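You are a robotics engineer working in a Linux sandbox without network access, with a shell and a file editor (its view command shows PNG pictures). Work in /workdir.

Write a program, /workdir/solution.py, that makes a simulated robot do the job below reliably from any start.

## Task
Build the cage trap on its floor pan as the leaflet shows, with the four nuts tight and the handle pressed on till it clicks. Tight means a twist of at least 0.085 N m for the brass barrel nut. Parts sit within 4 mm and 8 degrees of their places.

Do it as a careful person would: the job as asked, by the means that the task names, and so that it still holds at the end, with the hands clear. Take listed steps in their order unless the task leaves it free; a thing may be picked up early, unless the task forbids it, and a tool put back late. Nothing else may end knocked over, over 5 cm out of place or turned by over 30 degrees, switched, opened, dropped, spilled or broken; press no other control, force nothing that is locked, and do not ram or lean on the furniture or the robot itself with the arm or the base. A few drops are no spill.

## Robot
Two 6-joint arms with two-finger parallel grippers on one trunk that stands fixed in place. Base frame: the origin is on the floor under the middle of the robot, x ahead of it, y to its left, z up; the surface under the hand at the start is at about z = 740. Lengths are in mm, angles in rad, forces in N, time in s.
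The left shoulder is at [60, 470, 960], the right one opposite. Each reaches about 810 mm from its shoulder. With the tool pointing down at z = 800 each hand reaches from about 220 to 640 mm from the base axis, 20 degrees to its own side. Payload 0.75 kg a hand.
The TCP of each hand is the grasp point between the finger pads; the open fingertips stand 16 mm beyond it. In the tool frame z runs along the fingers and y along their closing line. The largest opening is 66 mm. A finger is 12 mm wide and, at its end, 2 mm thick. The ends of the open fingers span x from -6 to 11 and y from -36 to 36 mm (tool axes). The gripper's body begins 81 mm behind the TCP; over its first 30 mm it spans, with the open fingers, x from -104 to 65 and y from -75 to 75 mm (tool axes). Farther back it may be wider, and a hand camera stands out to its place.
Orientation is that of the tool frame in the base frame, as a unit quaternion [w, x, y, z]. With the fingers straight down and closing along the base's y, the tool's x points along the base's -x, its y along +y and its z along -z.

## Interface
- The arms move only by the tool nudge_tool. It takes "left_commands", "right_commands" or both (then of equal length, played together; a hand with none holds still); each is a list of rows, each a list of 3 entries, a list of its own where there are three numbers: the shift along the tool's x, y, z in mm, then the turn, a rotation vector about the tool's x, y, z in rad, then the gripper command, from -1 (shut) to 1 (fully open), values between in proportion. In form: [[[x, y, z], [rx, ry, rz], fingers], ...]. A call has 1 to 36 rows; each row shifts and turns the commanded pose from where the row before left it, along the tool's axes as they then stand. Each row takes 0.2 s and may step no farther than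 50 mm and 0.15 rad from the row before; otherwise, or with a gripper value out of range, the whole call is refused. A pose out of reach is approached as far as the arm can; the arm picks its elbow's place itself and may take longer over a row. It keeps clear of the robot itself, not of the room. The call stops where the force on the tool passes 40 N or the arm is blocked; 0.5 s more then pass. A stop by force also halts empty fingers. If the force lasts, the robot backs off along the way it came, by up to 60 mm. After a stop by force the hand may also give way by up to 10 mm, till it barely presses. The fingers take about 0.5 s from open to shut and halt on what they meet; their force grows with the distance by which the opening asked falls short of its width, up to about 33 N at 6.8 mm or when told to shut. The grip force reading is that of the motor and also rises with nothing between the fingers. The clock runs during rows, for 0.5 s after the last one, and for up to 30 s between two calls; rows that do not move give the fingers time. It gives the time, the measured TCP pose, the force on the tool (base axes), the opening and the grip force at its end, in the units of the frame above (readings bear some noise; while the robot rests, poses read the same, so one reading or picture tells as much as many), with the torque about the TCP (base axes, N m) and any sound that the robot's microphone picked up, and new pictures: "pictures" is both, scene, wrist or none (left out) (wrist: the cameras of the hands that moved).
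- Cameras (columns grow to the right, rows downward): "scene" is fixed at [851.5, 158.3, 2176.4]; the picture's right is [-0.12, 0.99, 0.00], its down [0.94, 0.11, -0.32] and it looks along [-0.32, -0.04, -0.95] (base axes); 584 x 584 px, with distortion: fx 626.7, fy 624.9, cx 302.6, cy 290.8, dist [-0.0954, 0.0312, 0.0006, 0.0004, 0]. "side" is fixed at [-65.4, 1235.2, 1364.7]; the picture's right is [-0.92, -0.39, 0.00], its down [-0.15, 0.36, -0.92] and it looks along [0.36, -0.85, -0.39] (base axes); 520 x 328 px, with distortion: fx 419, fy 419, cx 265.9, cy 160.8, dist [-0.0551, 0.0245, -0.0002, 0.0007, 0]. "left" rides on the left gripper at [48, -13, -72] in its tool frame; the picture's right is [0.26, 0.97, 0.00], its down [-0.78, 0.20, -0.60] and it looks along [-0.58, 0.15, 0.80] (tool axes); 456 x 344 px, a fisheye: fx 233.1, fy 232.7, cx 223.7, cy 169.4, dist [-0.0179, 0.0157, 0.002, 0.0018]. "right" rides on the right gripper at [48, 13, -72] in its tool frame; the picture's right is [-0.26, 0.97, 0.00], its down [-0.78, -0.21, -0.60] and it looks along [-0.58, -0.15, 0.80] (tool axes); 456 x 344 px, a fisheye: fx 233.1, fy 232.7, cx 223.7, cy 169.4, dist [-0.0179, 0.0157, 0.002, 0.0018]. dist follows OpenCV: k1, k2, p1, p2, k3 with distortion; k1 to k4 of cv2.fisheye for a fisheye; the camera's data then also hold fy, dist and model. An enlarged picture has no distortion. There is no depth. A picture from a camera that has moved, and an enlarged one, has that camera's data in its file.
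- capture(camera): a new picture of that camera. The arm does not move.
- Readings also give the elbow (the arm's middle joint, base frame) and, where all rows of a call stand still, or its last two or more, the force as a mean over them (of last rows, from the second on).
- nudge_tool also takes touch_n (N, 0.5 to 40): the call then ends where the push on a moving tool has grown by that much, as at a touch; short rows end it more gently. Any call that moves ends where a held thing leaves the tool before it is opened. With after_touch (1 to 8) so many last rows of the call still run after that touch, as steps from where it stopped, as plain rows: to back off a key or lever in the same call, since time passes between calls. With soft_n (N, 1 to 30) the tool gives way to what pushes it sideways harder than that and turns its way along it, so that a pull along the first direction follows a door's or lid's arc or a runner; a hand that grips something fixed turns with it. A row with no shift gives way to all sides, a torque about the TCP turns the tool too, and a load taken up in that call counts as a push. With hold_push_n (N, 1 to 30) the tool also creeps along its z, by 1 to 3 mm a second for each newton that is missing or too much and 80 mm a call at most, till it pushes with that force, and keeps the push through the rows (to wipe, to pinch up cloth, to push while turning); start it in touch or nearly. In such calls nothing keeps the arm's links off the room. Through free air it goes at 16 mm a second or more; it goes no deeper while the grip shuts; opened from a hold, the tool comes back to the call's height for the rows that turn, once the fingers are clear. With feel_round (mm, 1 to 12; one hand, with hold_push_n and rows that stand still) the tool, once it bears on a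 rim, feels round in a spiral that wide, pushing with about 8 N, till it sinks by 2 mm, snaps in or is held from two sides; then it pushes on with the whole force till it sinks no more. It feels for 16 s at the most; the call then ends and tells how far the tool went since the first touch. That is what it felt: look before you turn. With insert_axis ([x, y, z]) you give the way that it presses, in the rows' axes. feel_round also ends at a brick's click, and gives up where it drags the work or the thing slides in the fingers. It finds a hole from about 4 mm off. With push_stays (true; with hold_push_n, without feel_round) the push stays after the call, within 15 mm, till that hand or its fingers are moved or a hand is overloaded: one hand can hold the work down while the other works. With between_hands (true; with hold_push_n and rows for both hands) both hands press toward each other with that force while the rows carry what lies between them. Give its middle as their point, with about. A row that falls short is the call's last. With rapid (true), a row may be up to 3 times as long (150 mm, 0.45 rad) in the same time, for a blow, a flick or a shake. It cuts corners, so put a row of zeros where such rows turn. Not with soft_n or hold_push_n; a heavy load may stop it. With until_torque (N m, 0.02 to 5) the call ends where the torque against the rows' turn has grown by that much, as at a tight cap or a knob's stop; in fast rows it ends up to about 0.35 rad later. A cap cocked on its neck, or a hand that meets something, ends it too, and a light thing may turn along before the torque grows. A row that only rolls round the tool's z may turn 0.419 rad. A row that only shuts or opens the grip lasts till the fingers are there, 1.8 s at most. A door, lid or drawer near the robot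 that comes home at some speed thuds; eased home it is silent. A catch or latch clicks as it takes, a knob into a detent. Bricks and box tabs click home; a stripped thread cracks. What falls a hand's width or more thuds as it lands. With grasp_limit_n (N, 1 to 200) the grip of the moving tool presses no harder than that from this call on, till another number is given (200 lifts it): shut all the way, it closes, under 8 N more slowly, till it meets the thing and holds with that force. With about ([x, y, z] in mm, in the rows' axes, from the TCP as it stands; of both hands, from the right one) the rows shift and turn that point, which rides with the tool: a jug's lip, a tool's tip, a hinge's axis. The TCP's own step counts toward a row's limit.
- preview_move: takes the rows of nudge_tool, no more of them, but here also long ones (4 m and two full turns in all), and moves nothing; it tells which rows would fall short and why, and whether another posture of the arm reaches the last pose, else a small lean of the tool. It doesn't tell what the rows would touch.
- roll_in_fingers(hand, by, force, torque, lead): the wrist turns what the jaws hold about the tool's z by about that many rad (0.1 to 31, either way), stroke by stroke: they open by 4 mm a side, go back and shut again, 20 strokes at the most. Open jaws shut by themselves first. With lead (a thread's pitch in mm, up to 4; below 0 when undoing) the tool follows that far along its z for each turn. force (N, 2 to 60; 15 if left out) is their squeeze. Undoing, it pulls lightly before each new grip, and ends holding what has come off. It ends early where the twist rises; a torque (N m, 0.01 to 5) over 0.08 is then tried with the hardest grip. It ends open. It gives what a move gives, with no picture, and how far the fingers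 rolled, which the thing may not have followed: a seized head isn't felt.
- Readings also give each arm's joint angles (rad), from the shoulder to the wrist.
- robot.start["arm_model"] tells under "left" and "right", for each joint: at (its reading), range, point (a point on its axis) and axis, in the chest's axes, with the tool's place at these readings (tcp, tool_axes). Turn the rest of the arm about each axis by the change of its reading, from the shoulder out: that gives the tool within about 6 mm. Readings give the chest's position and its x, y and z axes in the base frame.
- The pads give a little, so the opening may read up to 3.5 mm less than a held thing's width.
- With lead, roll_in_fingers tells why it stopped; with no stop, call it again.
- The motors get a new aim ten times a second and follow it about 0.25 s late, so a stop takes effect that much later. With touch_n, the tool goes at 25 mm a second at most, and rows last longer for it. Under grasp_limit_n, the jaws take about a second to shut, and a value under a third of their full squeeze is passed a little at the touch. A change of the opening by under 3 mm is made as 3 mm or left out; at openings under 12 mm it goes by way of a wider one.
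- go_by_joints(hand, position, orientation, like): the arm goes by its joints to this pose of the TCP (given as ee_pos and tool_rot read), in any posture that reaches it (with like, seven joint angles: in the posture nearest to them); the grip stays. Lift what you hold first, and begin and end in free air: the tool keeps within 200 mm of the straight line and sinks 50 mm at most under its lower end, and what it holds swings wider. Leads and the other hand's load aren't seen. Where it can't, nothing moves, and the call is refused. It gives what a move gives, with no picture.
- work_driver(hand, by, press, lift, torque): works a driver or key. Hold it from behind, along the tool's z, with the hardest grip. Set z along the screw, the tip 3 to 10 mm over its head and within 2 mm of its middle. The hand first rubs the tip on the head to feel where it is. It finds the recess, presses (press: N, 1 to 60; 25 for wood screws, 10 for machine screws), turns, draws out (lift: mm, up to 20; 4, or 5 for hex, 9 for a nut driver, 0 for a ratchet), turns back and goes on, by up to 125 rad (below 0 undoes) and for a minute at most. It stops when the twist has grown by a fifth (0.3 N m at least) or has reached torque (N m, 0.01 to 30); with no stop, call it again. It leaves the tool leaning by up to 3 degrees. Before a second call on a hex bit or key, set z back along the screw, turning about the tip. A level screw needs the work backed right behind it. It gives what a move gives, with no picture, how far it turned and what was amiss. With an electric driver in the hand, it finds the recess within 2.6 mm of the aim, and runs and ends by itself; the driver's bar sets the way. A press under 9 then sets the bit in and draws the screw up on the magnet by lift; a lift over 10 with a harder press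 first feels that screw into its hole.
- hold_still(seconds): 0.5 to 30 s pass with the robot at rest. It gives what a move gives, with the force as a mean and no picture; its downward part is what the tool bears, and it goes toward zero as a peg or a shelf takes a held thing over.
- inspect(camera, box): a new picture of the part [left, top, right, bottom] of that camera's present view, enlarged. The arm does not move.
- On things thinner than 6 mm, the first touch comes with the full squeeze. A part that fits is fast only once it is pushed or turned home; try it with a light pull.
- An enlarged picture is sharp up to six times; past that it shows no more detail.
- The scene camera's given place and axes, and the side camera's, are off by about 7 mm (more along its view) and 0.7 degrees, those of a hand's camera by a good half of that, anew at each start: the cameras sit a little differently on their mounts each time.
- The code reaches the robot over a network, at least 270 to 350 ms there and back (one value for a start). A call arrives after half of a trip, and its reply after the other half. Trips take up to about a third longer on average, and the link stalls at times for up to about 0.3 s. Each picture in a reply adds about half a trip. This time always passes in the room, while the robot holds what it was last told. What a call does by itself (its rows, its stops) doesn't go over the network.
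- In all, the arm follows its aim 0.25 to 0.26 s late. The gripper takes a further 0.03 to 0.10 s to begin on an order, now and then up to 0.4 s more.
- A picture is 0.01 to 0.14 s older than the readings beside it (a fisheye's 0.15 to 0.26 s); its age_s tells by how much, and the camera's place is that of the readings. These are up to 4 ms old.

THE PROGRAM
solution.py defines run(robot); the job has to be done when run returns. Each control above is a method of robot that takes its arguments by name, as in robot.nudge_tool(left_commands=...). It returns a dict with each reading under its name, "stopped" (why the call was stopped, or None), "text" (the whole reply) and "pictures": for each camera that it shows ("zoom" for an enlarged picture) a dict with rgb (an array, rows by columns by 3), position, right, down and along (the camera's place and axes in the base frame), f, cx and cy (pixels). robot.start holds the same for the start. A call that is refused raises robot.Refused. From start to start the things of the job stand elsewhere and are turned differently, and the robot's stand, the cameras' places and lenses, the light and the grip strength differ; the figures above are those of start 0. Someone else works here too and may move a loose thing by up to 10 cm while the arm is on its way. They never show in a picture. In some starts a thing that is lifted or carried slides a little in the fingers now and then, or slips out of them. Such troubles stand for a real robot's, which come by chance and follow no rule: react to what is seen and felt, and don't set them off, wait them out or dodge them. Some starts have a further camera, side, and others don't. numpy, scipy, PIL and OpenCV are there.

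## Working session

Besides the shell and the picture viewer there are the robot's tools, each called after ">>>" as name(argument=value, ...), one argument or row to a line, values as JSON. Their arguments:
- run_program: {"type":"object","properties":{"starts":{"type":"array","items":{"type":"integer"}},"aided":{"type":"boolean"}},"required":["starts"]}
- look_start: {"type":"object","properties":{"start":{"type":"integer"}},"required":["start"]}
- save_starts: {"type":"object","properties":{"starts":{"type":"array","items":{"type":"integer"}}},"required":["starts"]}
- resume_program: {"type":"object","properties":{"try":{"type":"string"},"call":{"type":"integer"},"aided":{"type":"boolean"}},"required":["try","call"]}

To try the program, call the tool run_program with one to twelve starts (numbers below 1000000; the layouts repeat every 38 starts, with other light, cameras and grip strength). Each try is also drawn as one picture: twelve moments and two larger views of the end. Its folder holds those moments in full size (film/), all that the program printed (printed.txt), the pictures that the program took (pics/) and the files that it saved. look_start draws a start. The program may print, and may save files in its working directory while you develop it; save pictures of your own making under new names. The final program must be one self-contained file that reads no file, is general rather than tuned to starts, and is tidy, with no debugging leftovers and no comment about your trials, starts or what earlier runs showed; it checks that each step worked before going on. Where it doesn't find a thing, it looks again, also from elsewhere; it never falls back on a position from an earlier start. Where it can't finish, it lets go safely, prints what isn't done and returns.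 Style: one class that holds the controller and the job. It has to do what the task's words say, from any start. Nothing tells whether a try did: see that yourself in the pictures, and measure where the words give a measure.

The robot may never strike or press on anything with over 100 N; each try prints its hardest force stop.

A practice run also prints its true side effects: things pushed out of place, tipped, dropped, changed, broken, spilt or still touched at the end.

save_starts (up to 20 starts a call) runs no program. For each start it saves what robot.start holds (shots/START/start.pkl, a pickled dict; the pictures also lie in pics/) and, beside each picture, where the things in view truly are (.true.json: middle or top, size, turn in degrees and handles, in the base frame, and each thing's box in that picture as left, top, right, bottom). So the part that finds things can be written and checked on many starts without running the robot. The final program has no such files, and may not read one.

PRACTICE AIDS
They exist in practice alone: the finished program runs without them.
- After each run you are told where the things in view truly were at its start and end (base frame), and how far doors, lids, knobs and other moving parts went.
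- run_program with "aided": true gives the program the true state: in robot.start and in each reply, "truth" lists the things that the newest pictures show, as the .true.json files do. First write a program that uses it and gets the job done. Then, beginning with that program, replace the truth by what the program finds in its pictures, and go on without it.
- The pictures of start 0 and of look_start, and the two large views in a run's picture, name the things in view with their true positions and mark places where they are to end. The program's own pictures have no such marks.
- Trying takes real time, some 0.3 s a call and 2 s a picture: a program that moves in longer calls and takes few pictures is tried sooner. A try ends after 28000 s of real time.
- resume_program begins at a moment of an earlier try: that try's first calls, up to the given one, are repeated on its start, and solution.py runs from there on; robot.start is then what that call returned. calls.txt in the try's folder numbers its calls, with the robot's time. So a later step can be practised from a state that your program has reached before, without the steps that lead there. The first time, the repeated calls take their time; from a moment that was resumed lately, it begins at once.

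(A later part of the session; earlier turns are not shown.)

>>> run_program(
  starts=[82,84,85,87,91,92,93,101,108,110],
  aided=true,
)

```text
start 82: the program ran to its end; ended at 1520 s after 952 calls; force stops 0; side effects: none; picture: runs/033_start82/film.png
truly, at the start (base frame, mm): yellow treadle middle [375.0, 183.0, 778.0], turned -90.0 degrees; orange bait cup middle [329.0, 26.0, 771.0], turned 85.0 degrees; grooved corner post middle [438.0, -143.0, 810.0], turned -90.0 degrees; grooved corner post middle [438.0, -205.0, 810.0], turned -90.0 degrees; grooved corner post middle [438.0, -267.0, 810.0], turned -90.0 degrees; grooved corner post middle [438.0, -329.0, 810.0], turned -90.0 degrees; long green side panel middle [605.0, 360.0, 808.0], turned -90.0 degrees; long green side panel middle [540.0, 360.0, 808.0], turned -90.0 degrees; green end panel middle [415.0, 445.0, 808.0], turned 0.0 degrees; low grey bait guard middle [415.0, 375.0, 789.0], turned 0.0 degrees; red drop shutter middle [415.0, 302.0, 825.0], turned 0.0 degrees; trap roof middle [565.0, -240.0, 786.0], turned -90.0 degrees; blue trigger lever middle [402.0, 75.0, 766.0], turned 39.0 degrees; brass barrel nut middle [343.0, -143.0, 766.0], turned 48.0 degrees; brass barrel nut middle [359.0, -266.0, 766.0], turned 180.0 degrees; brass barrel nut middle [477.0, -350.0, 766.0], turned 14.0 degrees
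truly, at the end (base frame, mm): yellow treadle middle [381.0, 171.0, 778.0], turned -90.0 degrees; orange bait cup middle [329.0, 26.0, 771.0], turned 85.0 degrees; grooved corner post middle [438.0, -143.0, 810.0], turned -90.0 degrees; grooved corner post middle [438.0, -205.0, 810.0], turned -90.0 degrees; grooved corner post middle [438.0, -267.0, 810.0], turned -90.0 degrees; grooved corner post middle [438.0, -329.0, 810.0], turned -90.0 degrees; long green side panel middle [605.0, 360.0, 808.0], turned -90.0 degrees; long green side panel middle [540.0, 360.0, 808.0], turned -90.0 degrees; green end panel middle [415.0, 445.0, 808.0], turned 0.0 degrees; low grey bait guard middle [415.0, 375.0, 789.0], turned 0.0 degrees; red drop shutter middle [415.0, 300.0, 825.0], turned 0.0 degrees; trap roof middle [565.0, -240.0, 786.0], turned -90.0 degrees; blue trigger lever middle [402.0, 74.0, 766.0], turned 39.0 degrees; brass barrel nut middle [343.0, -143.0, 766.0], turned 48.0 degrees; brass barrel nut middle [359.0, -266.0, 766.0], turned 180.0 degrees; brass barrel nut middle [478.0, -350.0, 766.0], turned 14.0 degrees
Trying again, since the treadle has shifted.
Trying again, since the treadle sticks 11 mm above its place.
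Trying again, since the treadle sticks 10 mm above its place.
Trying again, since the treadle sticks 10 mm above its place.
Trying again, since the treadle sticks 11 mm above its place.
Trying again, since the treadle sticks 10 mm above its place.
Trying again, since the treadle sticks 11 mm above its place.
Trying again, since the treadle sticks 11 mm above its place.
Trying again, since the treadle sticks 10 mm above its place.
Trying again, since the treadle sticks 11 mm above its place.
Trying again, since the treadle sticks 11 mm above its place.
Trying again, since the treadle sticks 10 mm above its place.
Trying again, since the treadle sticks 10 mm above its place.
Trying again, since the treadle sticks 11 mm above its place.
Trying again, since the treadle sticks 10 mm above its place.
Trying again, since the treadle sticks 11 mm above its place.
Trying again, since the treadle has shifted.
   ~~~~~~~~~~~~^^^^^^
  File "solution.py", line 2176, in advance
    if time.time() - T0 > 6900 or sum(s.failures for s in self.seats) > 16: raise ValueError('dev limit')
                                                                            ^^^^^^^^^^^^^^^^^^^^^^^^^^^^^
ValueError: dev limit

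start 84: the program ran to its end; ended at 1262 s after 803 calls; force stops 0; side effects: tr cup is still touched; picture: runs/033_start84/film.png
truly, at the start (base frame, mm): yellow treadle middle [325.0, 132.0, 778.0], turned -90.0 degrees; orange bait cup middle [284.0, 10.0, 771.0], turned -26.0 degrees; grooved corner post middle [388.0, -193.0, 810.0], turned -90.0 degrees; grooved corner post middle [388.0, -255.0, 810.0], turned -90.0 degrees; grooved corner post middle [388.0, -317.0, 810.0], turned -90.0 degrees; grooved corner post middle [388.0, -379.0, 810.0], turned -90.0 degrees; long green side panel middle [555.0, 310.0, 808.0], turned -90.0 degrees; long green side panel middle [490.0, 310.0, 808.0], turned -90.0 degrees; green end panel middle [365.0, 395.0, 808.0], turned 0.0 degrees; low grey bait guard middle [365.0, 325.0, 789.0], turned 0.0 degrees; red drop shutter middle [365.0, 252.0, 825.0], turned 0.0 degrees; trap roof middle [515.0, -290.0, 786.0], turned -90.0 degrees; blue trigger lever middle [581.0, 19.0, 766.0], turned 86.0 degrees; brass barrel nut middle [345.0, -6.0, 766.0], turned 41.0 degrees; brass barrel nut middle [430.0, -251.0, 766.0], turned 115.0 degrees; brass barrel nut middle [302.0, -283.0, 766.0], turned -29.0 degrees
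truly, at the end (base frame, mm): yellow treadle middle [469.0, 1.0, 773.0], turned -90.0 degrees; orange bait cup middle [464.0, 90.0, 784.0], turned -94.0 degrees; grooved corner post middle [388.0, -193.0, 810.0], turned -90.0 degrees; grooved corner post middle [388.0, -255.0, 810.0], turned -90.0 degrees; grooved corner post middle [388.0, -317.0, 810.0], turned -90.0 degrees; grooved corner post middle [388.0, -379.0, 810.0], turned -90.0 degrees; long green side panel middle [555.0, 310.0, 808.0], turned -90.0 degrees; long green side panel middle [490.0, 310.0, 808.0], turned -90.0 degrees; green end panel middle [365.0, 395.0, 808.0], turned 0.0 degrees; low grey bait guard middle [365.0, 325.0, 789.0], turned 0.0 degrees; red drop shutter middle [365.0, 250.0, 825.0], turned 0.0 degrees; trap roof middle [515.0, -290.0, 786.0], turned -90.0 degrees; blue trigger lever middle [581.0, 18.0, 766.0], turned 86.0 degrees; brass barrel nut middle [345.0, -6.0, 766.0], turned 41.0 degrees; brass barrel nut middle [430.0, -251.0, 766.0], turned 114.0 degrees; brass barrel nut middle [302.0, -283.0, 766.0], turned -29.0 degrees
Trying again, since the treadle does not sit as it should.
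Trying again, since the treadle does not sit as it should.
Trying again, since the treadle sticks 11 mm above its place.
Trying again, since the treadle does not sit as it should.
Trying again, since the treadle does not sit as it should.
Trying again, since the treadle does not sit as it should.
Trying again, since the bait cup sticks 10 mm above its place.
Trying again, since the bait cup sticks 6 mm above its place.
Trying again, since the bait cup has turned in the fingers.
Trying again, since the bait cup has turned in the fingers.
Trying again, since the bait cup sticks 6 mm above its place.
Trying again, since the bait cup sticks 6 mm above its place.
Trying again, since the bait cup sticks 6 mm above its place.
Trying again, since the bait cup sticks 8 mm above its place.
Trying again, since the bait cup sticks 5 mm above its place.
Trying again, since there is no way to bring the bait cup to its place.
Trying again, since there is no way to bring the bait cup to its place.
   ~~~~~~~~~~~~^^^^^^
  File "solution.py", line 2176, in advance
    if time.time() - T0 > 6900 or sum(s.failures for s in self.seats) > 16: raise ValueError('dev limit')
                                                                            ^^^^^^^^^^^^^^^^^^^^^^^^^^^^^
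ValueError: dev limit

start 85: the program ran to its end; ended at 1337 s after 841 calls; force stops 0; side effects: tr treadle is still touched; picture: runs/033_start85/film.png
truly, at the start (base frame, mm): yellow treadle middle [375.0, 83.0, 778.0], turned -90.0 degrees; orange bait cup middle [382.0, -258.0, 771.0], turned -104.0 degrees; grooved corner post middle [438.0, -243.0, 810.0], turned -90.0 degrees; grooved corner post middle [438.0, -305.0, 810.0], turned -90.0 degrees; grooved corner post middle [438.0, -367.0, 810.0], turned -90.0 degrees; grooved corner post middle [438.0, -429.0, 810.0], turned -90.0 degrees; long green side panel middle [605.0, 260.0, 808.0], turned -90.0 degrees; long green side panel middle [540.0, 260.0, 808.0], turned -90.0 degrees; green end panel middle [415.0, 345.0, 808.0], turned 0.0 degrees; low grey bait guard middle [415.0, 275.0, 789.0], turned 0.0 degrees; red drop shutter middle [415.0, 202.0, 825.0], turned 0.0 degrees; trap roof middle [565.0, -340.0, 786.0], turned -90.0 degrees; blue trigger lever middle [373.0, -17.0, 766.0], turned -20.0 degrees; brass barrel nut middle [321.0, -332.0, 766.0], turned -61.0 degrees; brass barrel nut middle [359.0, -434.0, 766.0], turned 133.0 degrees; brass barrel nut middle [393.0, -391.0, 766.0], turned -68.0 degrees
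truly, at the end (base frame, mm): yellow treadle middle [535.0, -43.0, 800.0], turned -91.0 degrees; orange bait cup middle [386.0, -251.0, 771.0], turned -104.0 degrees; grooved corner post middle [442.0, -236.0, 810.0], turned -90.0 degrees; grooved corner post middle [442.0, -298.0, 810.0], turned -90.0 degrees; grooved corner post middle [442.0, -360.0, 810.0], turned -90.0 degrees; grooved corner post middle [441.0, -422.0, 810.0], turned -90.0 degrees; long green side panel middle [613.0, 267.0, 808.0], turned -90.0 degrees; long green side panel middle [548.0, 267.0, 808.0], turned -90.0 degrees; green end panel middle [423.0, 353.0, 808.0], turned 0.0 degrees; low grey bait guard middle [423.0, 283.0, 789.0], turned 0.0 degrees; red drop shutter middle [423.0, 208.0, 825.0], turned 0.0 degrees; trap roof middle [569.0, -333.0, 786.0], turned -90.0 degrees; blue trigger lever middle [379.0, -9.0, 766.0], turned -21.0 degrees; brass barrel nut middle [325.0, -324.0, 766.0], turned -62.0 degrees; brass barrel nut middle [362.0, -426.0, 766.0], turned 132.0 degrees; brass barrel nut middle [397.0, -384.0, 766.0], turned -68.0 degrees
Trying again, since the treadle sticks 8 mm above its place.
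Trying again, since the treadle sticks 11 mm above its place.
Trying again, since the treadle sticks 8 mm above its place.
Trying again, since the treadle sticks 11 mm above its place.
Trying again, since the treadle sticks 8 mm above its place.
Trying again, since the treadle sticks 11 mm above its place.
Trying again, since the treadle sticks 8 mm above its place.
Trying again, since the treadle sticks 8 mm above its place.
Trying again, since the treadle sticks 8 mm above its place.
Trying again, since the treadle sticks 8 mm above its place.
Trying again, since the treadle sticks 5 mm above its place.
Trying again, since the treadle sticks 5 mm above its place.
Trying again, since the treadle sticks 5 mm above its place.
Trying again, since the treadle sticks 5 mm above its place.
Trying again, since the treadle sticks 5 mm above its place.
Trying again, since there is no way to bring the treadle to its place.
Trying again, since the treadle sticks 4 mm above its place.
   ~~~~~~~~~~~~^^^^^^
  File "solution.py", line 2176, in advance
    if time.time() - T0 > 6900 or sum(s.failures for s in self.seats) > 16: raise ValueError('dev limit')
                                                                            ^^^^^^^^^^^^^^^^^^^^^^^^^^^^^
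ValueError: dev limit

start 87: the program ran to its end; ended at 1534 s after 1040 calls; force stops 0; side effects: tr treadle is still touched; picture: runs/033_start87/film.png
truly, at the start (base frame, mm): yellow treadle middle [375.0, 183.0, 778.0], turned -90.0 degrees; orange bait cup middle [341.0, 103.0, 771.0], turned 115.0 degrees; grooved corner post middle [438.0, -143.0, 810.0], turned -90.0 degrees; grooved corner post middle [438.0, -205.0, 810.0], turned -90.0 degrees; grooved corner post middle [438.0, -267.0, 810.0], turned -90.0 degrees; grooved corner post middle [438.0, -329.0, 810.0], turned -90.0 degrees; long green side panel middle [605.0, 360.0, 808.0], turned -90.0 degrees; long green side panel middle [540.0, 360.0, 808.0], turned -90.0 degrees; green end panel middle [415.0, 445.0, 808.0], turned 0.0 degrees; low grey bait guard middle [415.0, 375.0, 789.0], turned 0.0 degrees; red drop shutter middle [415.0, 302.0, 825.0], turned 0.0 degrees; trap roof middle [565.0, -240.0, 786.0], turned -90.0 degrees; blue trigger lever middle [390.0, -10.0, 766.0], turned 8.0 degrees; brass barrel nut middle [450.0, -103.0, 766.0], turned -172.0 degrees; brass barrel nut middle [467.0, -362.0, 766.0], turned -71.0 degrees; brass barrel nut middle [389.0, -239.0, 766.0], turned 25.0 degrees
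truly, at the end (base frame, mm): yellow treadle middle [533.0, 51.0, 797.0], turned -89.0 degrees; orange bait cup middle [341.0, 103.0, 771.0], turned 115.0 degrees; grooved corner post middle [438.0, -143.0, 810.0], turned -90.0 degrees; grooved corner post middle [438.0, -205.0, 810.0], turned -90.0 degrees; grooved corner post middle [438.0, -267.0, 810.0], turned -90.0 degrees; grooved corner post middle [438.0, -329.0, 810.0], turned -90.0 degrees; long green side panel middle [605.0, 360.0, 808.0], turned -90.0 degrees; long green side panel middle [540.0, 360.0, 808.0], turned -90.0 degrees; green end panel middle [415.0, 445.0, 808.0], turned 0.0 degrees; low grey bait guard middle [415.0, 375.0, 789.0], turned 0.0 degrees; red drop shutter middle [417.0, 310.0, 825.0], turned 0.0 degrees; trap roof middle [565.0, -240.0, 786.0], turned -90.0 degrees; blue trigger lever middle [390.0, -10.0, 766.0], turned 8.0 degrees; brass barrel nut middle [450.0, -103.0, 766.0], turned -172.0 degrees; brass barrel nut middle [467.0, -362.0, 766.0], turned -71.0 degrees; brass barrel nut middle [389.0, -239.0, 766.0], turned 25.0 degrees
Trying again, since the treadle has shifted.
Trying again, since the treadle sticks 12 mm above its place.
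Trying again, since the treadle sticks 11 mm above its place.
Trying again, since the treadle sticks 10 mm above its place.
Trying again, since the treadle sticks 11 mm above its place.
Trying again, since the treadle sticks 12 mm above its place.
Trying again, since the treadle sticks 11 mm above its place.
Trying again, since the treadle sticks 11 mm above its place.
Trying again, since the treadle sticks 11 mm above its place.
Trying again, since the treadle sticks 11 mm above its place.
Trying again, since the treadle sticks 11 mm above its place.
Trying again, since the treadle sticks 11 mm above its place.
Trying again, since the treadle sticks 10 mm above its place.
Trying again, since the treadle sticks 11 mm above its place.
Trying again, since the treadle sticks 11 mm above its place.
Trying again, since the treadle sticks 8 mm above its place.
Trying again, since the treadle sticks 11 mm above its place.
   ~~~~~~~~~~~~^^^^^^
  File "solution.py", line 2176, in advance
    if time.time() - T0 > 6900 or sum(s.failures for s in self.seats) > 16: raise ValueError('dev limit')
                                                                            ^^^^^^^^^^^^^^^^^^^^^^^^^^^^^
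ValueError: dev limit

start 91: the program ran to its end; ended at 2140 s after 1196 calls; force stops 0; side effects: none; picture: runs/033_start91/film.png
truly, at the start (base frame, mm): yellow treadle middle [325.0, 182.0, 778.0], turned -90.0 degrees; orange bait cup middle [589.0, 101.0, 771.0], turned 55.0 degrees; grooved corner post middle [388.0, -143.0, 810.0], turned -90.0 degrees; grooved corner post middle [388.0, -205.0, 810.0], turned -90.0 degrees; grooved corner post middle [388.0, -267.0, 810.0], turned -90.0 degrees; grooved corner post middle [388.0, -329.0, 810.0], turned -90.0 degrees; long green side panel middle [555.0, 360.0, 808.0], turned -90.0 degrees; long green side panel middle [490.0, 360.0, 808.0], turned -90.0 degrees; green end panel middle [365.0, 445.0, 808.0], turned 0.0 degrees; low grey bait guard middle [365.0, 375.0, 789.0], turned 0.0 degrees; red drop shutter middle [365.0, 302.0, 825.0], turned 0.0 degrees; trap roof middle [515.0, -240.0, 786.0], turned -90.0 degrees; blue trigger lever middle [282.0, 321.0, 766.0], turned -80.0 degrees; brass barrel nut middle [355.0, -73.0, 766.0], turned 13.0 degrees; brass barrel nut middle [297.0, -314.0, 766.0], turned 47.0 degrees; brass barrel nut middle [346.0, -346.0, 766.0], turned 36.0 degrees
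truly, at the end (base frame, mm): yellow treadle middle [473.0, 50.0, 773.0], turned -90.0 degrees; orange bait cup middle [472.0, 139.0, 774.0], turned 147.0 degrees; grooved corner post middle [521.0, 165.0, 813.0], turned -179.0 degrees; grooved corner post middle [424.0, -50.0, 813.0], turned 0.0 degrees; grooved corner post middle [423.0, 165.0, 813.0], turned -90.0 degrees; grooved corner post middle [522.0, -49.0, 813.0], turned 90.0 degrees; long green side panel middle [421.0, 57.0, 815.0], turned -90.0 degrees; long green side panel middle [525.0, 57.0, 815.0], turned -90.0 degrees; green end panel middle [473.0, 167.0, 815.0], turned 0.0 degrees; low grey bait guard middle [472.0, 110.0, 792.0], turned 180.0 degrees; red drop shutter middle [473.0, -53.0, 832.0], turned 0.0 degrees; trap roof middle [472.0, 58.0, 882.0], turned -90.0 degrees; blue trigger lever middle [472.0, -18.0, 877.0], turned -90.0 degrees; brass barrel nut middle [524.0, 168.0, 877.0], turned -75.0 degrees; brass barrel nut middle [420.0, -52.0, 877.0], turned -76.0 degrees; brass barrel nut middle [420.0, 168.0, 877.0], turned -63.0 degrees
Trying again, since the treadle sticks 11 mm above its place.
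Trying again, since the treadle sticks 11 mm above its place.
Trying again, since the roof has missed its way in.
Trying again, since the nut sticks 6 mm above its place.

start 92: the program ran to its end; ended at 1925 s after 1125 calls; force stops 0; side effects: none; picture: runs/033_start92/film.png
truly, at the start (base frame, mm): yellow treadle middle [375.0, 132.0, 778.0], turned -90.0 degrees; orange bait cup middle [334.0, -90.0, 771.0], turned 96.0 degrees; grooved corner post middle [438.0, -193.0, 810.0], turned -90.0 degrees; grooved corner post middle [438.0, -255.0, 810.0], turned -90.0 degrees; grooved corner post middle [438.0, -317.0, 810.0], turned -90.0 degrees; grooved corner post middle [438.0, -379.0, 810.0], turned -90.0 degrees; long green side panel middle [605.0, 310.0, 808.0], turned -90.0 degrees; long green side panel middle [540.0, 310.0, 808.0], turned -90.0 degrees; green end panel middle [415.0, 395.0, 808.0], turned 0.0 degrees; low grey bait guard middle [415.0, 325.0, 789.0], turned 0.0 degrees; red drop shutter middle [415.0, 252.0, 825.0], turned 0.0 degrees; trap roof middle [565.0, -290.0, 786.0], turned -90.0 degrees; blue trigger lever middle [640.0, 174.0, 766.0], turned 11.0 degrees; brass barrel nut middle [474.0, -181.0, 766.0], turned -105.0 degrees; brass barrel nut middle [377.0, -347.0, 766.0], turned -13.0 degrees; brass barrel nut middle [480.0, -257.0, 766.0], turned -150.0 degrees
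truly, at the end (base frame, mm): yellow treadle middle [520.0, 4.0, 773.0], turned -90.0 degrees; orange bait cup middle [521.0, 94.0, 774.0], turned -72.0 degrees; grooved corner post middle [568.0, 119.0, 813.0], turned -179.0 degrees; grooved corner post middle [438.0, -255.0, 810.0], turned -90.0 degrees; grooved corner post middle [471.0, 118.0, 813.0], turned -1.0 degrees; grooved corner post middle [570.0, -95.0, 813.0], turned 89.0 degrees; long green side panel middle [605.0, 310.0, 808.0], turned -90.0 degrees; long green side panel middle [540.0, 310.0, 808.0], turned -90.0 degrees; green end panel middle [415.0, 395.0, 808.0], turned 0.0 degrees; low grey bait guard middle [520.0, 63.0, 792.0], turned -180.0 degrees; red drop shutter middle [415.0, 250.0, 825.0], turned 0.0 degrees; trap roof middle [565.0, -290.0, 786.0], turned -90.0 degrees; blue trigger lever middle [365.0, 54.0, 766.0], turned 162.0 degrees; brass barrel nut middle [474.0, -181.0, 766.0], turned -105.0 degrees; brass barrel nut middle [377.0, -347.0, 766.0], turned -13.0 degrees; brass barrel nut middle [480.0, -257.0, 766.0], turned -150.0 degrees
Trying again, since the bait cup sticks 6 mm above its place.
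Trying again, since the bait cup sticks 7 mm above its place.
Trying again, since the bait cup sticks 6 mm above its place.
Trying again, since the corner post does not sit as it should.
Trying again, since the corner post has missed its way in.
Trying again, since the corner post does not sit as it should.
Trying again, since the corner post sticks 119 mm above its place.
Trying again, since the corner post sticks 120 mm above its place.
Trying again, since the corner post has missed its way in.
Trying again, since the left arm was stopped: stopped in row 5 (left hand): the held thing left the tool; the commanded pose is now the measured one.
Trying again, since the corner post has missed its way in.
Trying again, since the corner post does not sit as it should.
Trying again, since the corner post does not sit as it should.
Trying again, since the corner post sticks 119 mm above its place.
Trying again, since the corner post does not sit as it should.
Trying again, since the corner post does not sit as it should.
Trying again, since the corner post does not sit as it should.
   ~~~~~~~~~~~~^^^^^^
  File "solution.py", line 2176, in advance
    if time.time() - T0 > 6900 or sum(s.failures for s in self.seats) > 16: raise ValueError('dev limit')
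                                                                            ^^^^^^^^^^^^^^^^^^^^^^^^^^^^^
ValueError: dev limit

start 93: the program ran to its end; ended at 1498 s after 989 calls; force stops 0; side effects: tr treadle is still touched; picture: runs/033_start93/film.png
truly, at the start (base frame, mm): yellow treadle middle [375.0, 132.0, 778.0], turned -90.0 degrees; orange bait cup middle [392.0, 33.0, 771.0], turned -90.0 degrees; grooved corner post middle [438.0, -193.0, 810.0], turned -90.0 degrees; grooved corner post middle [438.0, -255.0, 810.0], turned -90.0 degrees; grooved corner post middle [438.0, -317.0, 810.0], turned -90.0 degrees; grooved corner post middle [438.0, -379.0, 810.0], turned -90.0 degrees; long green side panel middle [605.0, 310.0, 808.0], turned -90.0 degrees; long green side panel middle [540.0, 310.0, 808.0], turned -90.0 degrees; green end panel middle [415.0, 395.0, 808.0], turned 0.0 degrees; low grey bait guard middle [415.0, 325.0, 789.0], turned 0.0 degrees; red drop shutter middle [415.0, 252.0, 825.0], turned 0.0 degrees; trap roof middle [565.0, -290.0, 786.0], turned -90.0 degrees; blue trigger lever middle [375.0, -38.0, 766.0], turned -90.0 degrees; brass barrel nut middle [333.0, -261.0, 766.0], turned 75.0 degrees; brass barrel nut middle [369.0, -317.0, 766.0], turned 23.0 degrees; brass barrel nut middle [399.0, -290.0, 766.0], turned 174.0 degrees
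truly, at the end (base frame, mm): yellow treadle middle [529.0, -3.0, 794.0], turned -90.0 degrees; orange bait cup middle [392.0, 33.0, 771.0], turned -90.0 degrees; grooved corner post middle [438.0, -193.0, 810.0], turned -90.0 degrees; grooved corner post middle [438.0, -255.0, 810.0], turned -90.0 degrees; grooved corner post middle [438.0, -317.0, 810.0], turned -90.0 degrees; grooved corner post middle [438.0, -379.0, 810.0], turned -90.0 degrees; long green side panel middle [605.0, 310.0, 808.0], turned -90.0 degrees; long green side panel middle [540.0, 310.0, 808.0], turned -90.0 degrees; green end panel middle [415.0, 395.0, 808.0], turned 0.0 degrees; low grey bait guard middle [415.0, 325.0, 789.0], turned 0.0 degrees; red drop shutter middle [415.0, 250.0, 825.0], turned 0.0 degrees; trap roof middle [565.0, -290.0, 786.0], turned -90.0 degrees; blue trigger lever middle [375.0, -38.0, 766.0], turned -90.0 degrees; brass barrel nut middle [333.0, -261.0, 766.0], turned 75.0 degrees; brass barrel nut middle [369.0, -317.0, 766.0], turned 23.0 degrees; brass barrel nut middle [399.0, -290.0, 766.0], turned 174.0 degrees
Trying again, since the treadle sticks 8 mm above its place.
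Trying again, since the treadle sticks 8 mm above its place.
Trying again, since the treadle sticks 8 mm above its place.
Trying again, since the left arm was stopped: stopped in row 5 (left hand): the held thing left the tool; the commanded pose is now the measured one.
Trying again, since the treadle sticks 8 mm above its place.
Trying again, since the treadle sticks 8 mm above its place.
Trying again, since the left hand is held up.
Trying again, since the treadle sticks 5 mm above its place.
Trying again, since the treadle has shifted.
Trying again, since the treadle sticks 8 mm above its place.
Trying again, since the treadle sticks 8 mm above its place.
Trying again, since the treadle sticks 8 mm above its place.
Trying again, since the treadle sticks 8 mm above its place.
Trying again, since the treadle sticks 11 mm above its place.
Trying again, since the left arm was stopped: stopped in row 7 (left hand): the held thing left the tool; the commanded pose is now the measured one.
Trying again, since the treadle has missed its way in.
Trying again, since the treadle sticks 11 mm above its place.
   ~~~~~~~~~~~~^^^^^^
  File "solution.py", line 2176, in advance
    if time.time() - T0 > 6900 or sum(s.failures for s in self.seats) > 16: raise ValueError('dev limit')
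                                                                            ^^^^^^^^^^^^^^^^^^^^^^^^^^^^^
ValueError: dev limit

start 101: the program ran to its end; ended at 2178 s after 1064 calls; force stops 0; side effects: tr post2 is still touched; picture: runs/033_start101/film.png
truly, at the start (base frame, mm): yellow treadle middle [375.0, 132.0, 778.0], turned -90.0 degrees; orange bait cup middle [453.0, -149.0, 771.0], turned -9.0 degrees; grooved corner post middle [438.0, -193.0, 810.0], turned -90.0 degrees; grooved corner post middle [438.0, -255.0, 810.0], turned -90.0 degrees; grooved corner post middle [438.0, -317.0, 810.0], turned -90.0 degrees; grooved corner post middle [438.0, -379.0, 810.0], turned -90.0 degrees; long green side panel middle [605.0, 310.0, 808.0], turned -90.0 degrees; long green side panel middle [540.0, 310.0, 808.0], turned -90.0 degrees; green end panel middle [415.0, 395.0, 808.0], turned 0.0 degrees; low grey bait guard middle [415.0, 325.0, 789.0], turned 0.0 degrees; red drop shutter middle [415.0, 252.0, 825.0], turned 0.0 degrees; trap roof middle [565.0, -290.0, 786.0], turned -90.0 degrees; blue trigger lever middle [311.0, -54.0, 766.0], turned 135.0 degrees; brass barrel nut middle [329.0, -418.0, 766.0], turned 79.0 degrees; brass barrel nut middle [383.0, -285.0, 766.0], turned 65.0 degrees; brass barrel nut middle [406.0, -396.0, 766.0], turned -32.0 degrees
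truly, at the end (base frame, mm): yellow treadle middle [493.0, -86.0, 780.0], turned -122.0 degrees; orange bait cup middle [540.0, -10.0, 780.0], turned 34.0 degrees; grooved corner post middle [593.0, -12.0, 823.0], turned 148.0 degrees; grooved corner post middle [438.0, -255.0, 810.0], turned -90.0 degrees; grooved corner post middle [578.0, -98.0, 947.0], turned 91.0 degrees; grooved corner post middle [473.0, -192.0, 839.0], turned 73.0 degrees; long green side panel middle [605.0, 310.0, 808.0], turned -90.0 degrees; long green side panel middle [540.0, 310.0, 808.0], turned -90.0 degrees; green end panel middle [415.0, 395.0, 808.0], turned 0.0 degrees; low grey bait guard middle [510.0, -47.0, 796.0], turned 149.0 degrees; red drop shutter middle [415.0, 250.0, 825.0], turned 0.0 degrees; trap roof middle [566.0, -290.0, 790.0], turned -90.0 degrees; blue trigger lever middle [311.0, -54.0, 766.0], turned 135.0 degrees; brass barrel nut middle [329.0, -418.0, 766.0], turned 79.0 degrees; brass barrel nut middle [383.0, -285.0, 766.0], turned 65.0 degrees; brass barrel nut middle [406.0, -396.0, 766.0], turned -32.0 degrees
Trying again, since the treadle sticks 9 mm above its place.
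Trying again, since the treadle sticks 12 mm above its place.
Trying again, since the treadle sticks 9 mm above its place.
Trying again, since the treadle sticks 9 mm above its place.
Trying again, since the corner post has missed its way in.
Trying again, since the corner post has missed its way in.
Trying again, since the corner post sticks 119 mm above its place.
Trying again, since the corner post sticks 112 mm above its place.
Trying again, since the corner post has missed its way in.
Trying again, since the corner post has missed its way in.
Trying again, since the corner post sticks 106 mm above its place.
Trying again, since the corner post has turned in the fingers.
Trying again, since the right hand is held up.
Trying again, since the right hand is held up.
Trying again, since the corner post has missed its way in.
Trying again, since the corner post has missed its way in.
Trying again, since the corner post has missed its way in.
   ~~~~~~~~~~~~^^^^^^
  File "solution.py", line 2176, in advance
    if time.time() - T0 > 6900 or sum(s.failures for s in self.seats) > 16: raise ValueError('dev limit')
                                                                            ^^^^^^^^^^^^^^^^^^^^^^^^^^^^^
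ValueError: dev limit

start 108: the program ran to its end; ended at 1329 s after 857 calls; force stops 0; side effects: tr treadle is still touched; picture: runs/033_start108/film.png
truly, at the start (base frame, mm): yellow treadle middle [375.0, 132.0, 778.0], turned -90.0 degrees; orange bait cup middle [375.0, 35.0, 771.0], turned -90.0 degrees; grooved corner post middle [438.0, -193.0, 810.0], turned -90.0 degrees; grooved corner post middle [438.0, -255.0, 810.0], turned -90.0 degrees; grooved corner post middle [438.0, -317.0, 810.0], turned -90.0 degrees; grooved corner post middle [438.0, -379.0, 810.0], turned -90.0 degrees; long green side panel middle [605.0, 310.0, 808.0], turned -90.0 degrees; long green side panel middle [540.0, 310.0, 808.0], turned -90.0 degrees; green end panel middle [415.0, 395.0, 808.0], turned 0.0 degrees; low grey bait guard middle [415.0, 325.0, 789.0], turned 0.0 degrees; red drop shutter middle [415.0, 252.0, 825.0], turned 0.0 degrees; trap roof middle [565.0, -290.0, 786.0], turned -90.0 degrees; blue trigger lever middle [366.0, -213.0, 766.0], turned -144.0 degrees; brass barrel nut middle [324.0, -34.0, 766.0], turned -36.0 degrees; brass barrel nut middle [367.0, -405.0, 766.0], turned -179.0 degrees; brass barrel nut middle [366.0, -274.0, 766.0], turned 139.0 degrees
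truly, at the end (base frame, mm): yellow treadle middle [527.0, -1.0, 795.0], turned -90.0 degrees; orange bait cup middle [375.0, 35.0, 771.0], turned -90.0 degrees; grooved corner post middle [438.0, -193.0, 810.0], turned -90.0 degrees; grooved corner post middle [438.0, -255.0, 810.0], turned -90.0 degrees; grooved corner post middle [438.0, -317.0, 810.0], turned -90.0 degrees; grooved corner post middle [438.0, -379.0, 810.0], turned -90.0 degrees; long green side panel middle [605.0, 310.0, 808.0], turned -90.0 degrees; long green side panel middle [540.0, 310.0, 808.0], turned -90.0 degrees; green end panel middle [415.0, 395.0, 808.0], turned 0.0 degrees; low grey bait guard middle [415.0, 325.0, 789.0], turned 0.0 degrees; red drop shutter middle [415.0, 250.0, 825.0], turned 0.0 degrees; trap roof middle [565.0, -290.0, 786.0], turned -90.0 degrees; blue trigger lever middle [366.0, -214.0, 766.0], turned -144.0 degrees; brass barrel nut middle [324.0, -34.0, 766.0], turned -36.0 degrees; brass barrel nut middle [367.0, -405.0, 766.0], turned -180.0 degrees; brass barrel nut middle [366.0, -274.0, 766.0], turned 139.0 degrees
Trying again, since the treadle sticks 11 mm above its place.
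Trying again, since the treadle sticks 11 mm above its place.
Trying again, since the treadle sticks 11 mm above its place.
Trying again, since the treadle sticks 11 mm above its place.
Trying again, since the treadle sticks 11 mm above its place.
Trying again, since the treadle sticks 11 mm above its place.
Trying again, since the treadle sticks 11 mm above its place.
Trying again, since the left arm has no free way.
Trying again, since the treadle sticks 8 mm above its place.
Trying again, since the treadle sticks 8 mm above its place.
Trying again, since the treadle sticks 5 mm above its place.
Trying again, since the treadle sticks 5 mm above its place.
Trying again, since the treadle sticks 5 mm above its place.
Trying again, since the treadle sticks 11 mm above its place.
Trying again, since the treadle sticks 11 mm above its place.
Trying again, since the treadle sticks 11 mm above its place.
Trying again, since the treadle sticks 8 mm above its place.
   ~~~~~~~~~~~~^^^^^^
  File "solution.py", line 2176, in advance
    if time.time() - T0 > 6900 or sum(s.failures for s in self.seats) > 16: raise ValueError('dev limit')
                                                                            ^^^^^^^^^^^^^^^^^^^^^^^^^^^^^
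ValueError: dev limit

start 110: the program ran to its end; ended at 1581 s after 1038 calls; force stops 0; side effects: tr treadle is still touched; picture: runs/033_start110/film.png
truly, at the start (base frame, mm): yellow treadle middle [325.0, 82.0, 778.0], turned -90.0 degrees; orange bait cup middle [589.0, 79.0, 771.0], turned -31.0 degrees; grooved corner post middle [388.0, -243.0, 810.0], turned -90.0 degrees; grooved corner post middle [388.0, -305.0, 810.0], turned -90.0 degrees; grooved corner post middle [388.0, -367.0, 810.0], turned -90.0 degrees; grooved corner post middle [388.0, -429.0, 810.0], turned -90.0 degrees; long green side panel middle [555.0, 260.0, 808.0], turned -90.0 degrees; long green side panel middle [490.0, 260.0, 808.0], turned -90.0 degrees; green end panel middle [365.0, 345.0, 808.0], turned 0.0 degrees; low grey bait guard middle [365.0, 275.0, 789.0], turned 0.0 degrees; red drop shutter middle [365.0, 202.0, 825.0], turned 0.0 degrees; trap roof middle [515.0, -340.0, 786.0], turned -90.0 degrees; blue trigger lever middle [579.0, 6.0, 766.0], turned 66.0 degrees; brass barrel nut middle [277.0, -202.0, 766.0], turned 145.0 degrees; brass barrel nut middle [422.0, -464.0, 766.0], turned -136.0 degrees; brass barrel nut middle [310.0, -370.0, 766.0], turned -90.0 degrees
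truly, at the end (base frame, mm): yellow treadle middle [470.0, -40.0, 795.0], turned -90.0 degrees; orange bait cup middle [589.0, 79.0, 771.0], turned -31.0 degrees; grooved corner post middle [388.0, -243.0, 810.0], turned -90.0 degrees; grooved corner post middle [388.0, -305.0, 810.0], turned -90.0 degrees; grooved corner post middle [388.0, -367.0, 810.0], turned -90.0 degrees; grooved corner post middle [388.0, -429.0, 810.0], turned -90.0 degrees; long green side panel middle [555.0, 260.0, 808.0], turned -90.0 degrees; long green side panel middle [490.0, 260.0, 808.0], turned -90.0 degrees; green end panel middle [365.0, 345.0, 808.0], turned 0.0 degrees; low grey bait guard middle [365.0, 275.0, 789.0], turned 0.0 degrees; red drop shutter middle [365.0, 200.0, 825.0], turned 0.0 degrees; trap roof middle [515.0, -340.0, 786.0], turned -90.0 degrees; blue trigger lever middle [580.0, 5.0, 766.0], turned 66.0 degrees; brass barrel nut middle [277.0, -202.0, 766.0], turned 144.0 degrees; brass barrel nut middle [422.0, -464.0, 766.0], turned -136.0 degrees; brass barrel nut middle [310.0, -370.0, 766.0], turned -90.0 degrees
Trying again, since the treadle sticks 11 mm above its place.
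Trying again, since the treadle sticks 11 mm above its place.
Trying again, since the treadle sticks 12 mm above its place.
Trying again, since the treadle sticks 11 mm above its place.
Trying again, since the treadle sticks 11 mm above its place.
Trying again, since the treadle sticks 12 mm above its place.
Trying again, since the treadle sticks 11 mm above its place.
Trying again, since the treadle sticks 11 mm above its place.
Trying again, since the treadle sticks 11 mm above its place.
Trying again, since the treadle sticks 11 mm above its place.
Trying again, since the treadle sticks 12 mm above its place.
Trying again, since the treadle sticks 9 mm above its place.
Trying again, since the treadle sticks 5 mm above its place.
Trying again, since the treadle sticks 11 mm above its place.
Trying again, since the treadle sticks 11 mm above its place.
Trying again, since the treadle sticks 11 mm above its place.
Trying again, since the treadle sticks 12 mm above its place.
   ~~~~~~~~~~~~^^^^^^
  File "solution.py", line 2176, in advance
    if time.time() - T0 > 6900 or sum(s.failures for s in self.seats) > 16: raise ValueError('dev limit')
                                                                            ^^^^^^^^^^^^^^^^^^^^^^^^^^^^^
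ValueError: dev limit
```

```bash
cd /workdir; diff <(sed -n '1,/^def run/p' runs/029_start35/solution.py 2>/dev/null || echo none) <(sed -n '1,/^def run/p' core.py) | cut -c1-150 | head -150; ls runs/029_start35
```

```text
130c130
<     result = np.full(len(points), limit)
---
>     result = np.full(len(points), float(limit))
245a246
> HANDY = solid((-120, 60), 300, (0, 170))  # where a part is best handed over
330c331
<                  mass=4e-6 * half_length * height, likes=spun(UPRIGHT, 2), slotted=True, drops=drops,
---
>                  mass=4e-6 * half_length * height, likes=spun(UPRIGHT, 2), slotted=True, drops=drops, distinct=0.11,
332a334
>                  + grasps(3, grid(along[::2], [0], [10]), (0, 180), 180, 0.8, least=90)
373c375
<                  + edge_grasps(40, 113, 90))
---
>                  + grasps(3, grid((-32, 32), [0], (12, 50)), (0, 180), 180, 1.5, least=90) + edge_grasps(40, 113, 90))
464a467
> SIGHTINGS = 9  # how many views of the jig calibrate an arm
881,882c884,885
<     def shut(self, arm, width, squeeze):
<         """Shuts the fingers and checks that they have met something of this width."""
---
>     def shut(self, arm, width, squeeze, skew=0.0):
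>         """Shuts the fingers and checks that they have met something of this width, which may stand askew in them."""
884c887
<         if not max(width - 5, 0.9) < arm.opening < width + 4:
---
>         if not max(width - 5, 0.9) < arm.opening < width + 4 + 20 * skew:
1156c1159
<             if len(arm.sightings) == 9:
---
>             if len(arm.sightings) >= SIGHTINGS:
1173c1176
<     def observe(self, part, cameras, prior, upset, pivot=None):
---
>     def observe(self, part, cameras, prior, upset, pivot=None, least=MATCH):
1193,1194c1196,1198
<         if sunken or best.count < 100 or best.match < MATCH + 0.15 * self.lacks_colour(views, form, best.pose, solids):
<             return len(cameras) < len(self.cameras) and self.observe(part, self.cameras, prior, upset, pivot)
---
>         if (sunken or best.count < 100
>                 or best.match < max(least, MATCH + 0.15 * self.lacks_colour(views, form, best.pose, solids))):
>             return len(cameras) < len(self.cameras) and self.observe(part, self.cameras, prior, upset, pivot, least)
1341c1345,1346
<             if part.pose is None and not any(self.confirm(part, place, self.cameras) for place in part.haunts[::-1]):
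---
>             least = MATCH + 0.16 * part.shape.slotted  # a panel's edges are easily taken for those of other things
>             if part.pose is None and not any(self.confirm(part, at, self.cameras, least) for at in part.haunts[::-1]):
1450,1451c1455,1456
<     def stopovers(self, part, count=120):
<         """Random free places where a part can change its grasp: on the board, or in the air, best over the board."""
---
>     def stopovers(self, part, count=160):
>         """Random free places where a part can change its grasp: on the board, or in the air between the arms."""
1455c1460
<         points = middle + draw((250, -130, -40), (420, 130, 100), (count, 3))
---
>         points = middle + draw((250, -130, -80), (420, 130, 100), (count, 3))
1463c1468
<                        cost=least / gap + drop + aloft * max(-110 - apply(pose, form.middle)[X], 0) / 80)
---
>                        cost=least / gap + drop + aloft * distance([HANDY], apply(pose, form.middle[None]), 300)[0] / 60)
1626c1631,1632
<         self.shut(arm, hold.width, part.shape.squeeze)
---
>         arm.skew = between(shift(PINCH), inv(hold.pose) @ coming.pose @ shift(PINCH))
>         self.shut(arm, hold.width, part.shape.squeeze, part.shape.slotted * norm(arm.skew[3:]))
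1630c1636
<         arm.skew, part.misses = between(shift(PINCH), inv(hold.pose) @ coming.pose @ shift(PINCH)), 0
---
>         part.pose, part.misses = self.tool(arm) @ arm.grip, 0
1747c1753
<     def confirm(self, part, place, cameras):
---
>     def confirm(self, part, place, cameras, least=MATCH):
1751c1757
<         seen = self.observe(part, cameras, spread(1, 0.015), spread([4, 4, 4 + place.drop / 3], 0.1))
---
>         seen = self.observe(part, cameras, spread(1, 0.015), spread([4, 4, 4 + place.drop / 3], 0.1), None, least)
1779c1785
<             self.take(arm, part, move.hold)
---
>             bottom = apply(part.pose, part.shape.skin)[:, Z].min()
1780a1787,1788
>             self.take(arm, part, move.hold)
>             lift += max(bottom - apply(part.pose, part.shape.skin)[:, Z].min(), 0)  # it squares up as it comes free
1931c1939,1941
<         self.find_jig()
---
>         """Finds the jig and calibrates the arms, as far as that is still to be done."""
>         if not self.scenery:
>             self.find_jig()
1933,1935c1943,1945
<             self.calibrate(arm)
<             self.park(arm)
<         self.survey()
---
>             if len(arm.sightings) < SIGHTINGS:
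>                 self.calibrate(arm)
>                 self.park(arm)
1973a1984
>         self.prepare()
2028d2038
<             self.prepare()
calls.txt
dbg
film
film.png
log.txt
mov.pkl
obs.pkl
pics
printed.txt
replies.txt
solution.py
state
```

```bash
cd /workdir && grep -v "register left\|register right\|  part " runs/033_start82/log.txt | cut -c1-190 | head -32; cat src/e_calib.py
```

```text
[0 t0 w1] ===== treadle [ 0.  -7.5  3. ]
[4 t13 w14]     l traverse<calibrate<prepare 17 at [-10.8  71.9 228.7] miss [-1.9 -0.3 -1.4  8.1  2.8 -0.9] F [-3.2  2.8 -1. ] [0.06 0.05 0.  ] o 66.0
[6 t17 w19]     l traverse<calibrate<prepare 12 at [-208.1  -51.   197.9] miss [-0.9 -0.8 -0.6 -0.1  2.7 -1.1] F [ 0.3 -4.1 -1. ] [0.02 0.02 0.09] o 66.0
[8 t24 w26]     l traverse<calibrate<prepare 26 at [ 29.  160.1 200.5] miss [-1.   0.6  0.5 -0.4  1.9  1.7] F [0.4 0.4 0.4] [-0.04  0.06 -0.04] o 66.0
[10 t29 w31]     l traverse<calibrate<prepare 12 at [-186.5   65.5  219.6] miss [-0.8  0.3  0.7 -2.   1.6 -1.4] F [ 1.9 -3.6 -0.3] [0.07 0.02 0.1 ] o 66.0
[12 t31 w36]     l traverse<calibrate<prepare 4 at [-162.4  -35.5  206.1] miss [ 1.6 -1.4 -0.3  1.6 -2.9 -5.4] F [-1.6  5.1 -1. ] [-0.04 -0.05 -0.09] o 66.0
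[14 t35 w41]     l traverse<calibrate<prepare 9 at [-20.7 218.6 203. ] miss [-0.3  0.   1.   0.6  0.8  7. ] F [ 4.3 -0.3 -0.5] [ 0.02  0.06 -0.06] o 66.0
[16 t40 w46]     l traverse<calibrate<prepare 17 at [-215.9  -31.9  202. ] miss [ -0.7  -0.3   4.4 -10.6  -1.8   1.8] F [ 0.6 -2.9 -0.9] [0.05 0.02 0.09] o 66.0
[18 t43 w50]     l traverse<calibrate<prepare 3 at [-207.4  -35.5  216.8] miss [ 0.  -0.7 -3.6  9.9 -1.7 -3.5] F [-0.6 -1.9 -1.3] [ 0.05 -0.07  0.06] o 66.0
[20 t47 w54]     l traverse<calibrate<prepare 10 at [ 44.9 146.9 243.9] miss [ 1.   2.7  0.7  2.1 -0.2  4.3] F [-4.7  1.4 -1.9] [-0.02 -0.06  0.03] o 66.0
[22 t51 w59]     l traverse<travel<park<prepare 12 at [-160.3  532.   248.2] miss [-0.1 -1.  -0.8  0.6  3.1 -1.3] F [3.3 1.7 0.4] [ 0.01 -0.01  0.03] o 66.0
[23 t56 w62]     r traverse<calibrate<prepare 18 at [  20.2 -179.4  177.7] miss [ 1.5  0.8  0.8  1.3 -0.9 -2.1] F [0.7 0.4 1.2] [-0.05  0.03  0.07] o 66.0
[25 t62 w69]     r traverse<calibrate<prepare 20 at [-182.     5.3  160.3] miss [-0.1 -0.2  0.7  2.   1.7 -3.7] F [-0.5  0.8  0. ] [ 0.    0.05 -0.07] o 66.0
[27 t70 w76]     r traverse<calibrate<prepare 32 at [  16.3 -233.8  170.1] miss [-0.5  1.3 -0.8 -3.6  3.2  6.4] F [-3.4 -0.9  0.5] [-0.01  0.03  0.08] o 66.0
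[29 t74 w80]     r traverse<calibrate<prepare 10 at [ -69.2 -183.3  171. ] miss [-0.1 -0.3  1.3  2.7 -3.5  3.9] F [ 4.   1.9 -1. ] [ 0.03 -0.01  0.07] o 66.0
[31 t79 w85]     r traverse<calibrate<prepare 15 at [-194.   -61.5  208.3] miss [-0.4 -0.2 -0.8 -1.8  0.4 -1.2] F [-0.4 -2.7 -0.4] [0.06 0.01 0.05] o 66.0
[33 t82 w89]     r traverse<calibrate<prepare 3 at [-188.2   -2.5  220. ] miss [ 0.3 -0.2  0.3 -0.9  0.3  4.4] F [-0.8 -4.9 -0.5] [ 0.05 -0.07  0.08] o 66.0
[35 t84 w92]     r traverse<calibrate<prepare 3 at [-167.5    8.1  167.4] miss [-0.7  1.   0.5  2.5  1.  -2.7] F [-1.3 -5.7 -0.8] [0.08 0.05 0.05] o 66.0
[37 t87 w96]     r traverse<calibrate<prepare 6 at [-191.5   33.7  236.2] miss [-0.4 -0.6  0.4  0.2  1.6 -0.4] F [-0.6 -5.7 -1. ] [ 0.05 -0.07  0.02] o 66.0
[39 t89 w100]     r traverse<calibrate<prepare 2 at [-167.6    6.6  229.9] miss [ 2.8 -1.4  0.  -3.3 -6.1 -6. ] F [1.8 6.5 0.3] [-0.03 -0.04 -0.06] o 66.0
[41 t94 w106]     r traverse<travel<park<prepare 15 at [-158.1 -532.7  250.1] miss [ 2.1  0.3  1.1 -0.3 -4.5  1.8] F [ 2.9  1.  -0.4] [-0.03 -0.1   0.01] o 66.0
[51 t94 w124] register scene True match 0.78 2932 step [-10.97   9.08  -0.13  -8.37 -10.17   0.26] moved [ 9.86 -8.82 -0.12  8.12  9.11 -0.26]
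[112 t185 w317]     l traverse<watch<seek 7 at [-48.8 356.4 274.4] miss [-0.2 -0.7  2.1 -3.4 -2.9  1.6] F [-4.  -0.9 -0.3] [ 0.03 -0.07  0.  ] o 66.0
[113 t188 w321]     r traverse<watch<seek 9 at [-107.4 -231.1  327.9] miss [-0.8 -1.2 -0.7  0.6  0.4  0. ] F [-2.3 -1.9 -1.8] [ 0.09 -0.02 -0.01] o 66.0
[122 t188 w338] register scene True match 0.76 2904 step [-1.17  0.6  -0.17 -0.51 -1.14  0.09] moved [ 0.84 -0.43  0.12  0.38  0.81 -0.05]
[126 t197 w348] PLAN treadle left pinch [-7.  41.  12.5] z [ 0.13  0.   -0.99] ->  [ 0.  -7.5  3. ] [ 0.13  0.   -0.99] q [-0.74  1.14  0.6   0.16  1.36 -0.67] drop 0 cost 2.37 room 0 cpu 0.
[127 t203 w352]     l traverse<travel<take 9 at [-159.   163.4   69.3] miss [-0.5 -0.1 -0.8  3.1 -0.9 -0.9] F [0.1 0.  1.2] [0.06 0.09 0.04] o 23.0
[129 t203 w356] observe <genexpr> treadle True match 0.65 0.64 0.64 0.65 403 step [-5.5 11.5  0.   0.1 -1.5  4.9] at [-150.5  134.    20. ] true [-145.  123.   20.]
[129 t203 w356] RECOVER RuntimeError: the treadle has shifted
[132 t206 w361] PLAN treadle left pinch [ 0.  41.  12.5] z [ 0.13  0.   -0.99] ->  [ 0.  -7.5  3. ] [ 0.13 -0.   -0.99] q [-0.74  1.15  0.58  0.16  1.36  2.47] drop 0 cost 2.56 room 0 cpu 0.
[133 t211 w365]     l traverse<travel<take 14 at [-157.9  175.3   70.7] miss [-0.7  0.3  0.6 -0.3  0.8  2.1] F [ 2.1 -1.3 -1.1] [ 0.08  0.06 -0.01] o 23.0
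[135 t211 w370] observe <genexpr> treadle True match 0.54 0.54 0.55 0.55 428 step [ 0.7  1.1 -0.1  2.3 -0.  -0.4] at [-149.7  135.    19.9] true [-145.  123.   20.]
    def find_jig(self):
        """Swings the arms aside, searches the table for the jig and moves the origin of all poses to it."""
        for arm in self.arms:
            self.synchronise(arm, np.array([0.8 * arm.side, -0.25, 1.85, 0, 1.5, 0]))
        middle = shift([550, 0, 740 - TABLE])
        steps = grid(np.arange(-200, 201, 10), np.arange(-300, 301, 10), [0], [0], [0], np.arange(-0.4, 0.41, 0.04))
        for _ in range(3):
            view = self.look(self.scene, apply(middle, self.jig.shape.corners), 200)
            lines = [self.outline(view, self.jig.shape, middle, [])]
            motions = motion(steps, middle[:3, 3])
            scores = np.concatenate([self.rate(lines, batch, 2, 300) for batch in np.array_split(motions, 60)])
            guess = motions[scores.argmax()] @ middle
            fit = self.align([view], self.jig.shape, guess, spread([10, 10, 20], 0.02), [])
            if fit.match > 0.45:
                break
        else:
            raise RuntimeError("the jig is not to be seen")
        eye = self.scene.base[:3, 3]
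        yaw = np.arctan2(fit.pose[Y, X], fit.pose[X, X])
        change = shift(apply(inv(fit.pose), eye)) @ turn(Z, -yaw) @ shift(-eye)
        self.rebase(change)
        change[Z, 3] = max(change[Z, 3], -middle[Z, 3])  # one camera tells little about heights
        self.scenery, self.board_start = placed(change, STAND) + ROOM, np.eye(4)

    def rebase(self, change):
        """Moves the robot, its cameras and the room in the kit frame."""
        self.scenery, self.board_start = placed(change, self.scenery), change @ self.board_start
        for camera in self.cameras:
            camera.base, camera.nominal_base = change @ camera.base, change @ camera.nominal_base
            camera.sightings = [(joints, change @ pose, weight) for joints, pose, weight in camera.sightings]
        self.note(self.reply)

    def track_jig(self, cameras, least=1.0):
        """Keeps the origin on the jig, in case that has moved by at least so much."""
        views = self.pictures(cameras, self.jig.shape.corners, 40)
        stayed, moved = (self.align(views, self.jig.shape, np.eye(4), spread([mm, mm, 0.01], [1e-5, 1e-5, mm / 400]),
                                    self.kit_solids(self.jig)) for mm in (0.02, 12))
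        is_better = moved.match > max(stayed.match + 0.04 * least, MATCH)
        if is_better and not is_near(moved.pose, np.eye(4), least, least / 250):
            self.rebase(inv(moved.pose))

    def vantages(self, arm, target, ranges, elevations, count=1500):
        """Random postures from which the hand's camera has a point ahead of the fingers."""
        draw = self.random.uniform
        sights = (shift(target) @ turn(Z, draw(-np.pi, np.pi, count)) @ turn(Y, np.pi / 2 + draw(*elevations, count))
                  @ rise(-draw(*ranges, count)) @ turn(Z, draw(-np.pi, np.pi, count)))
        postures = self.solve(arm, sights @ turn(X, -0.38) @ inv(arm.mount))
        return postures[self.leeway(postures) > 0.1]

    def calibrate(self, arm):
        """Looks at the pan from postures that tell most about the arm's errors, till these are known."""
        pan = grid((-85, 85), (-145, 145), (0, 100))
        for _ in range(20):
            if len(arm.sightings) >= SIGHTINGS:
                return
            postures = self.vantages(arm, [0, 0, 30], (250, 380), (0.6, 1.5))[:80]
            doubts = np.array([self.camera_doubt(arm, joints) for joints in postures])
            worth = np.linalg.slogdet(doubts + 4 * JITTER)[1] - 0.6 * abs(postures - arm.joints).max(1)
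            margin = 50.0 if len(arm.sightings) < 3 else 25.0
            for joints in postures[np.argsort(-worth)]:
                room = self.clearance(arm, joints, self.obstacles(arm), WIDE, limit=margin + 1)[0]
                if room > margin and (stops := self.route(arm, joints, margin=margin)):
                    self.traverse(arm, stops)
                    self.register([self.look(arm, pan)])
                    break
        raise RuntimeError(f"the {arm.name} arm could not be calibrated")
```

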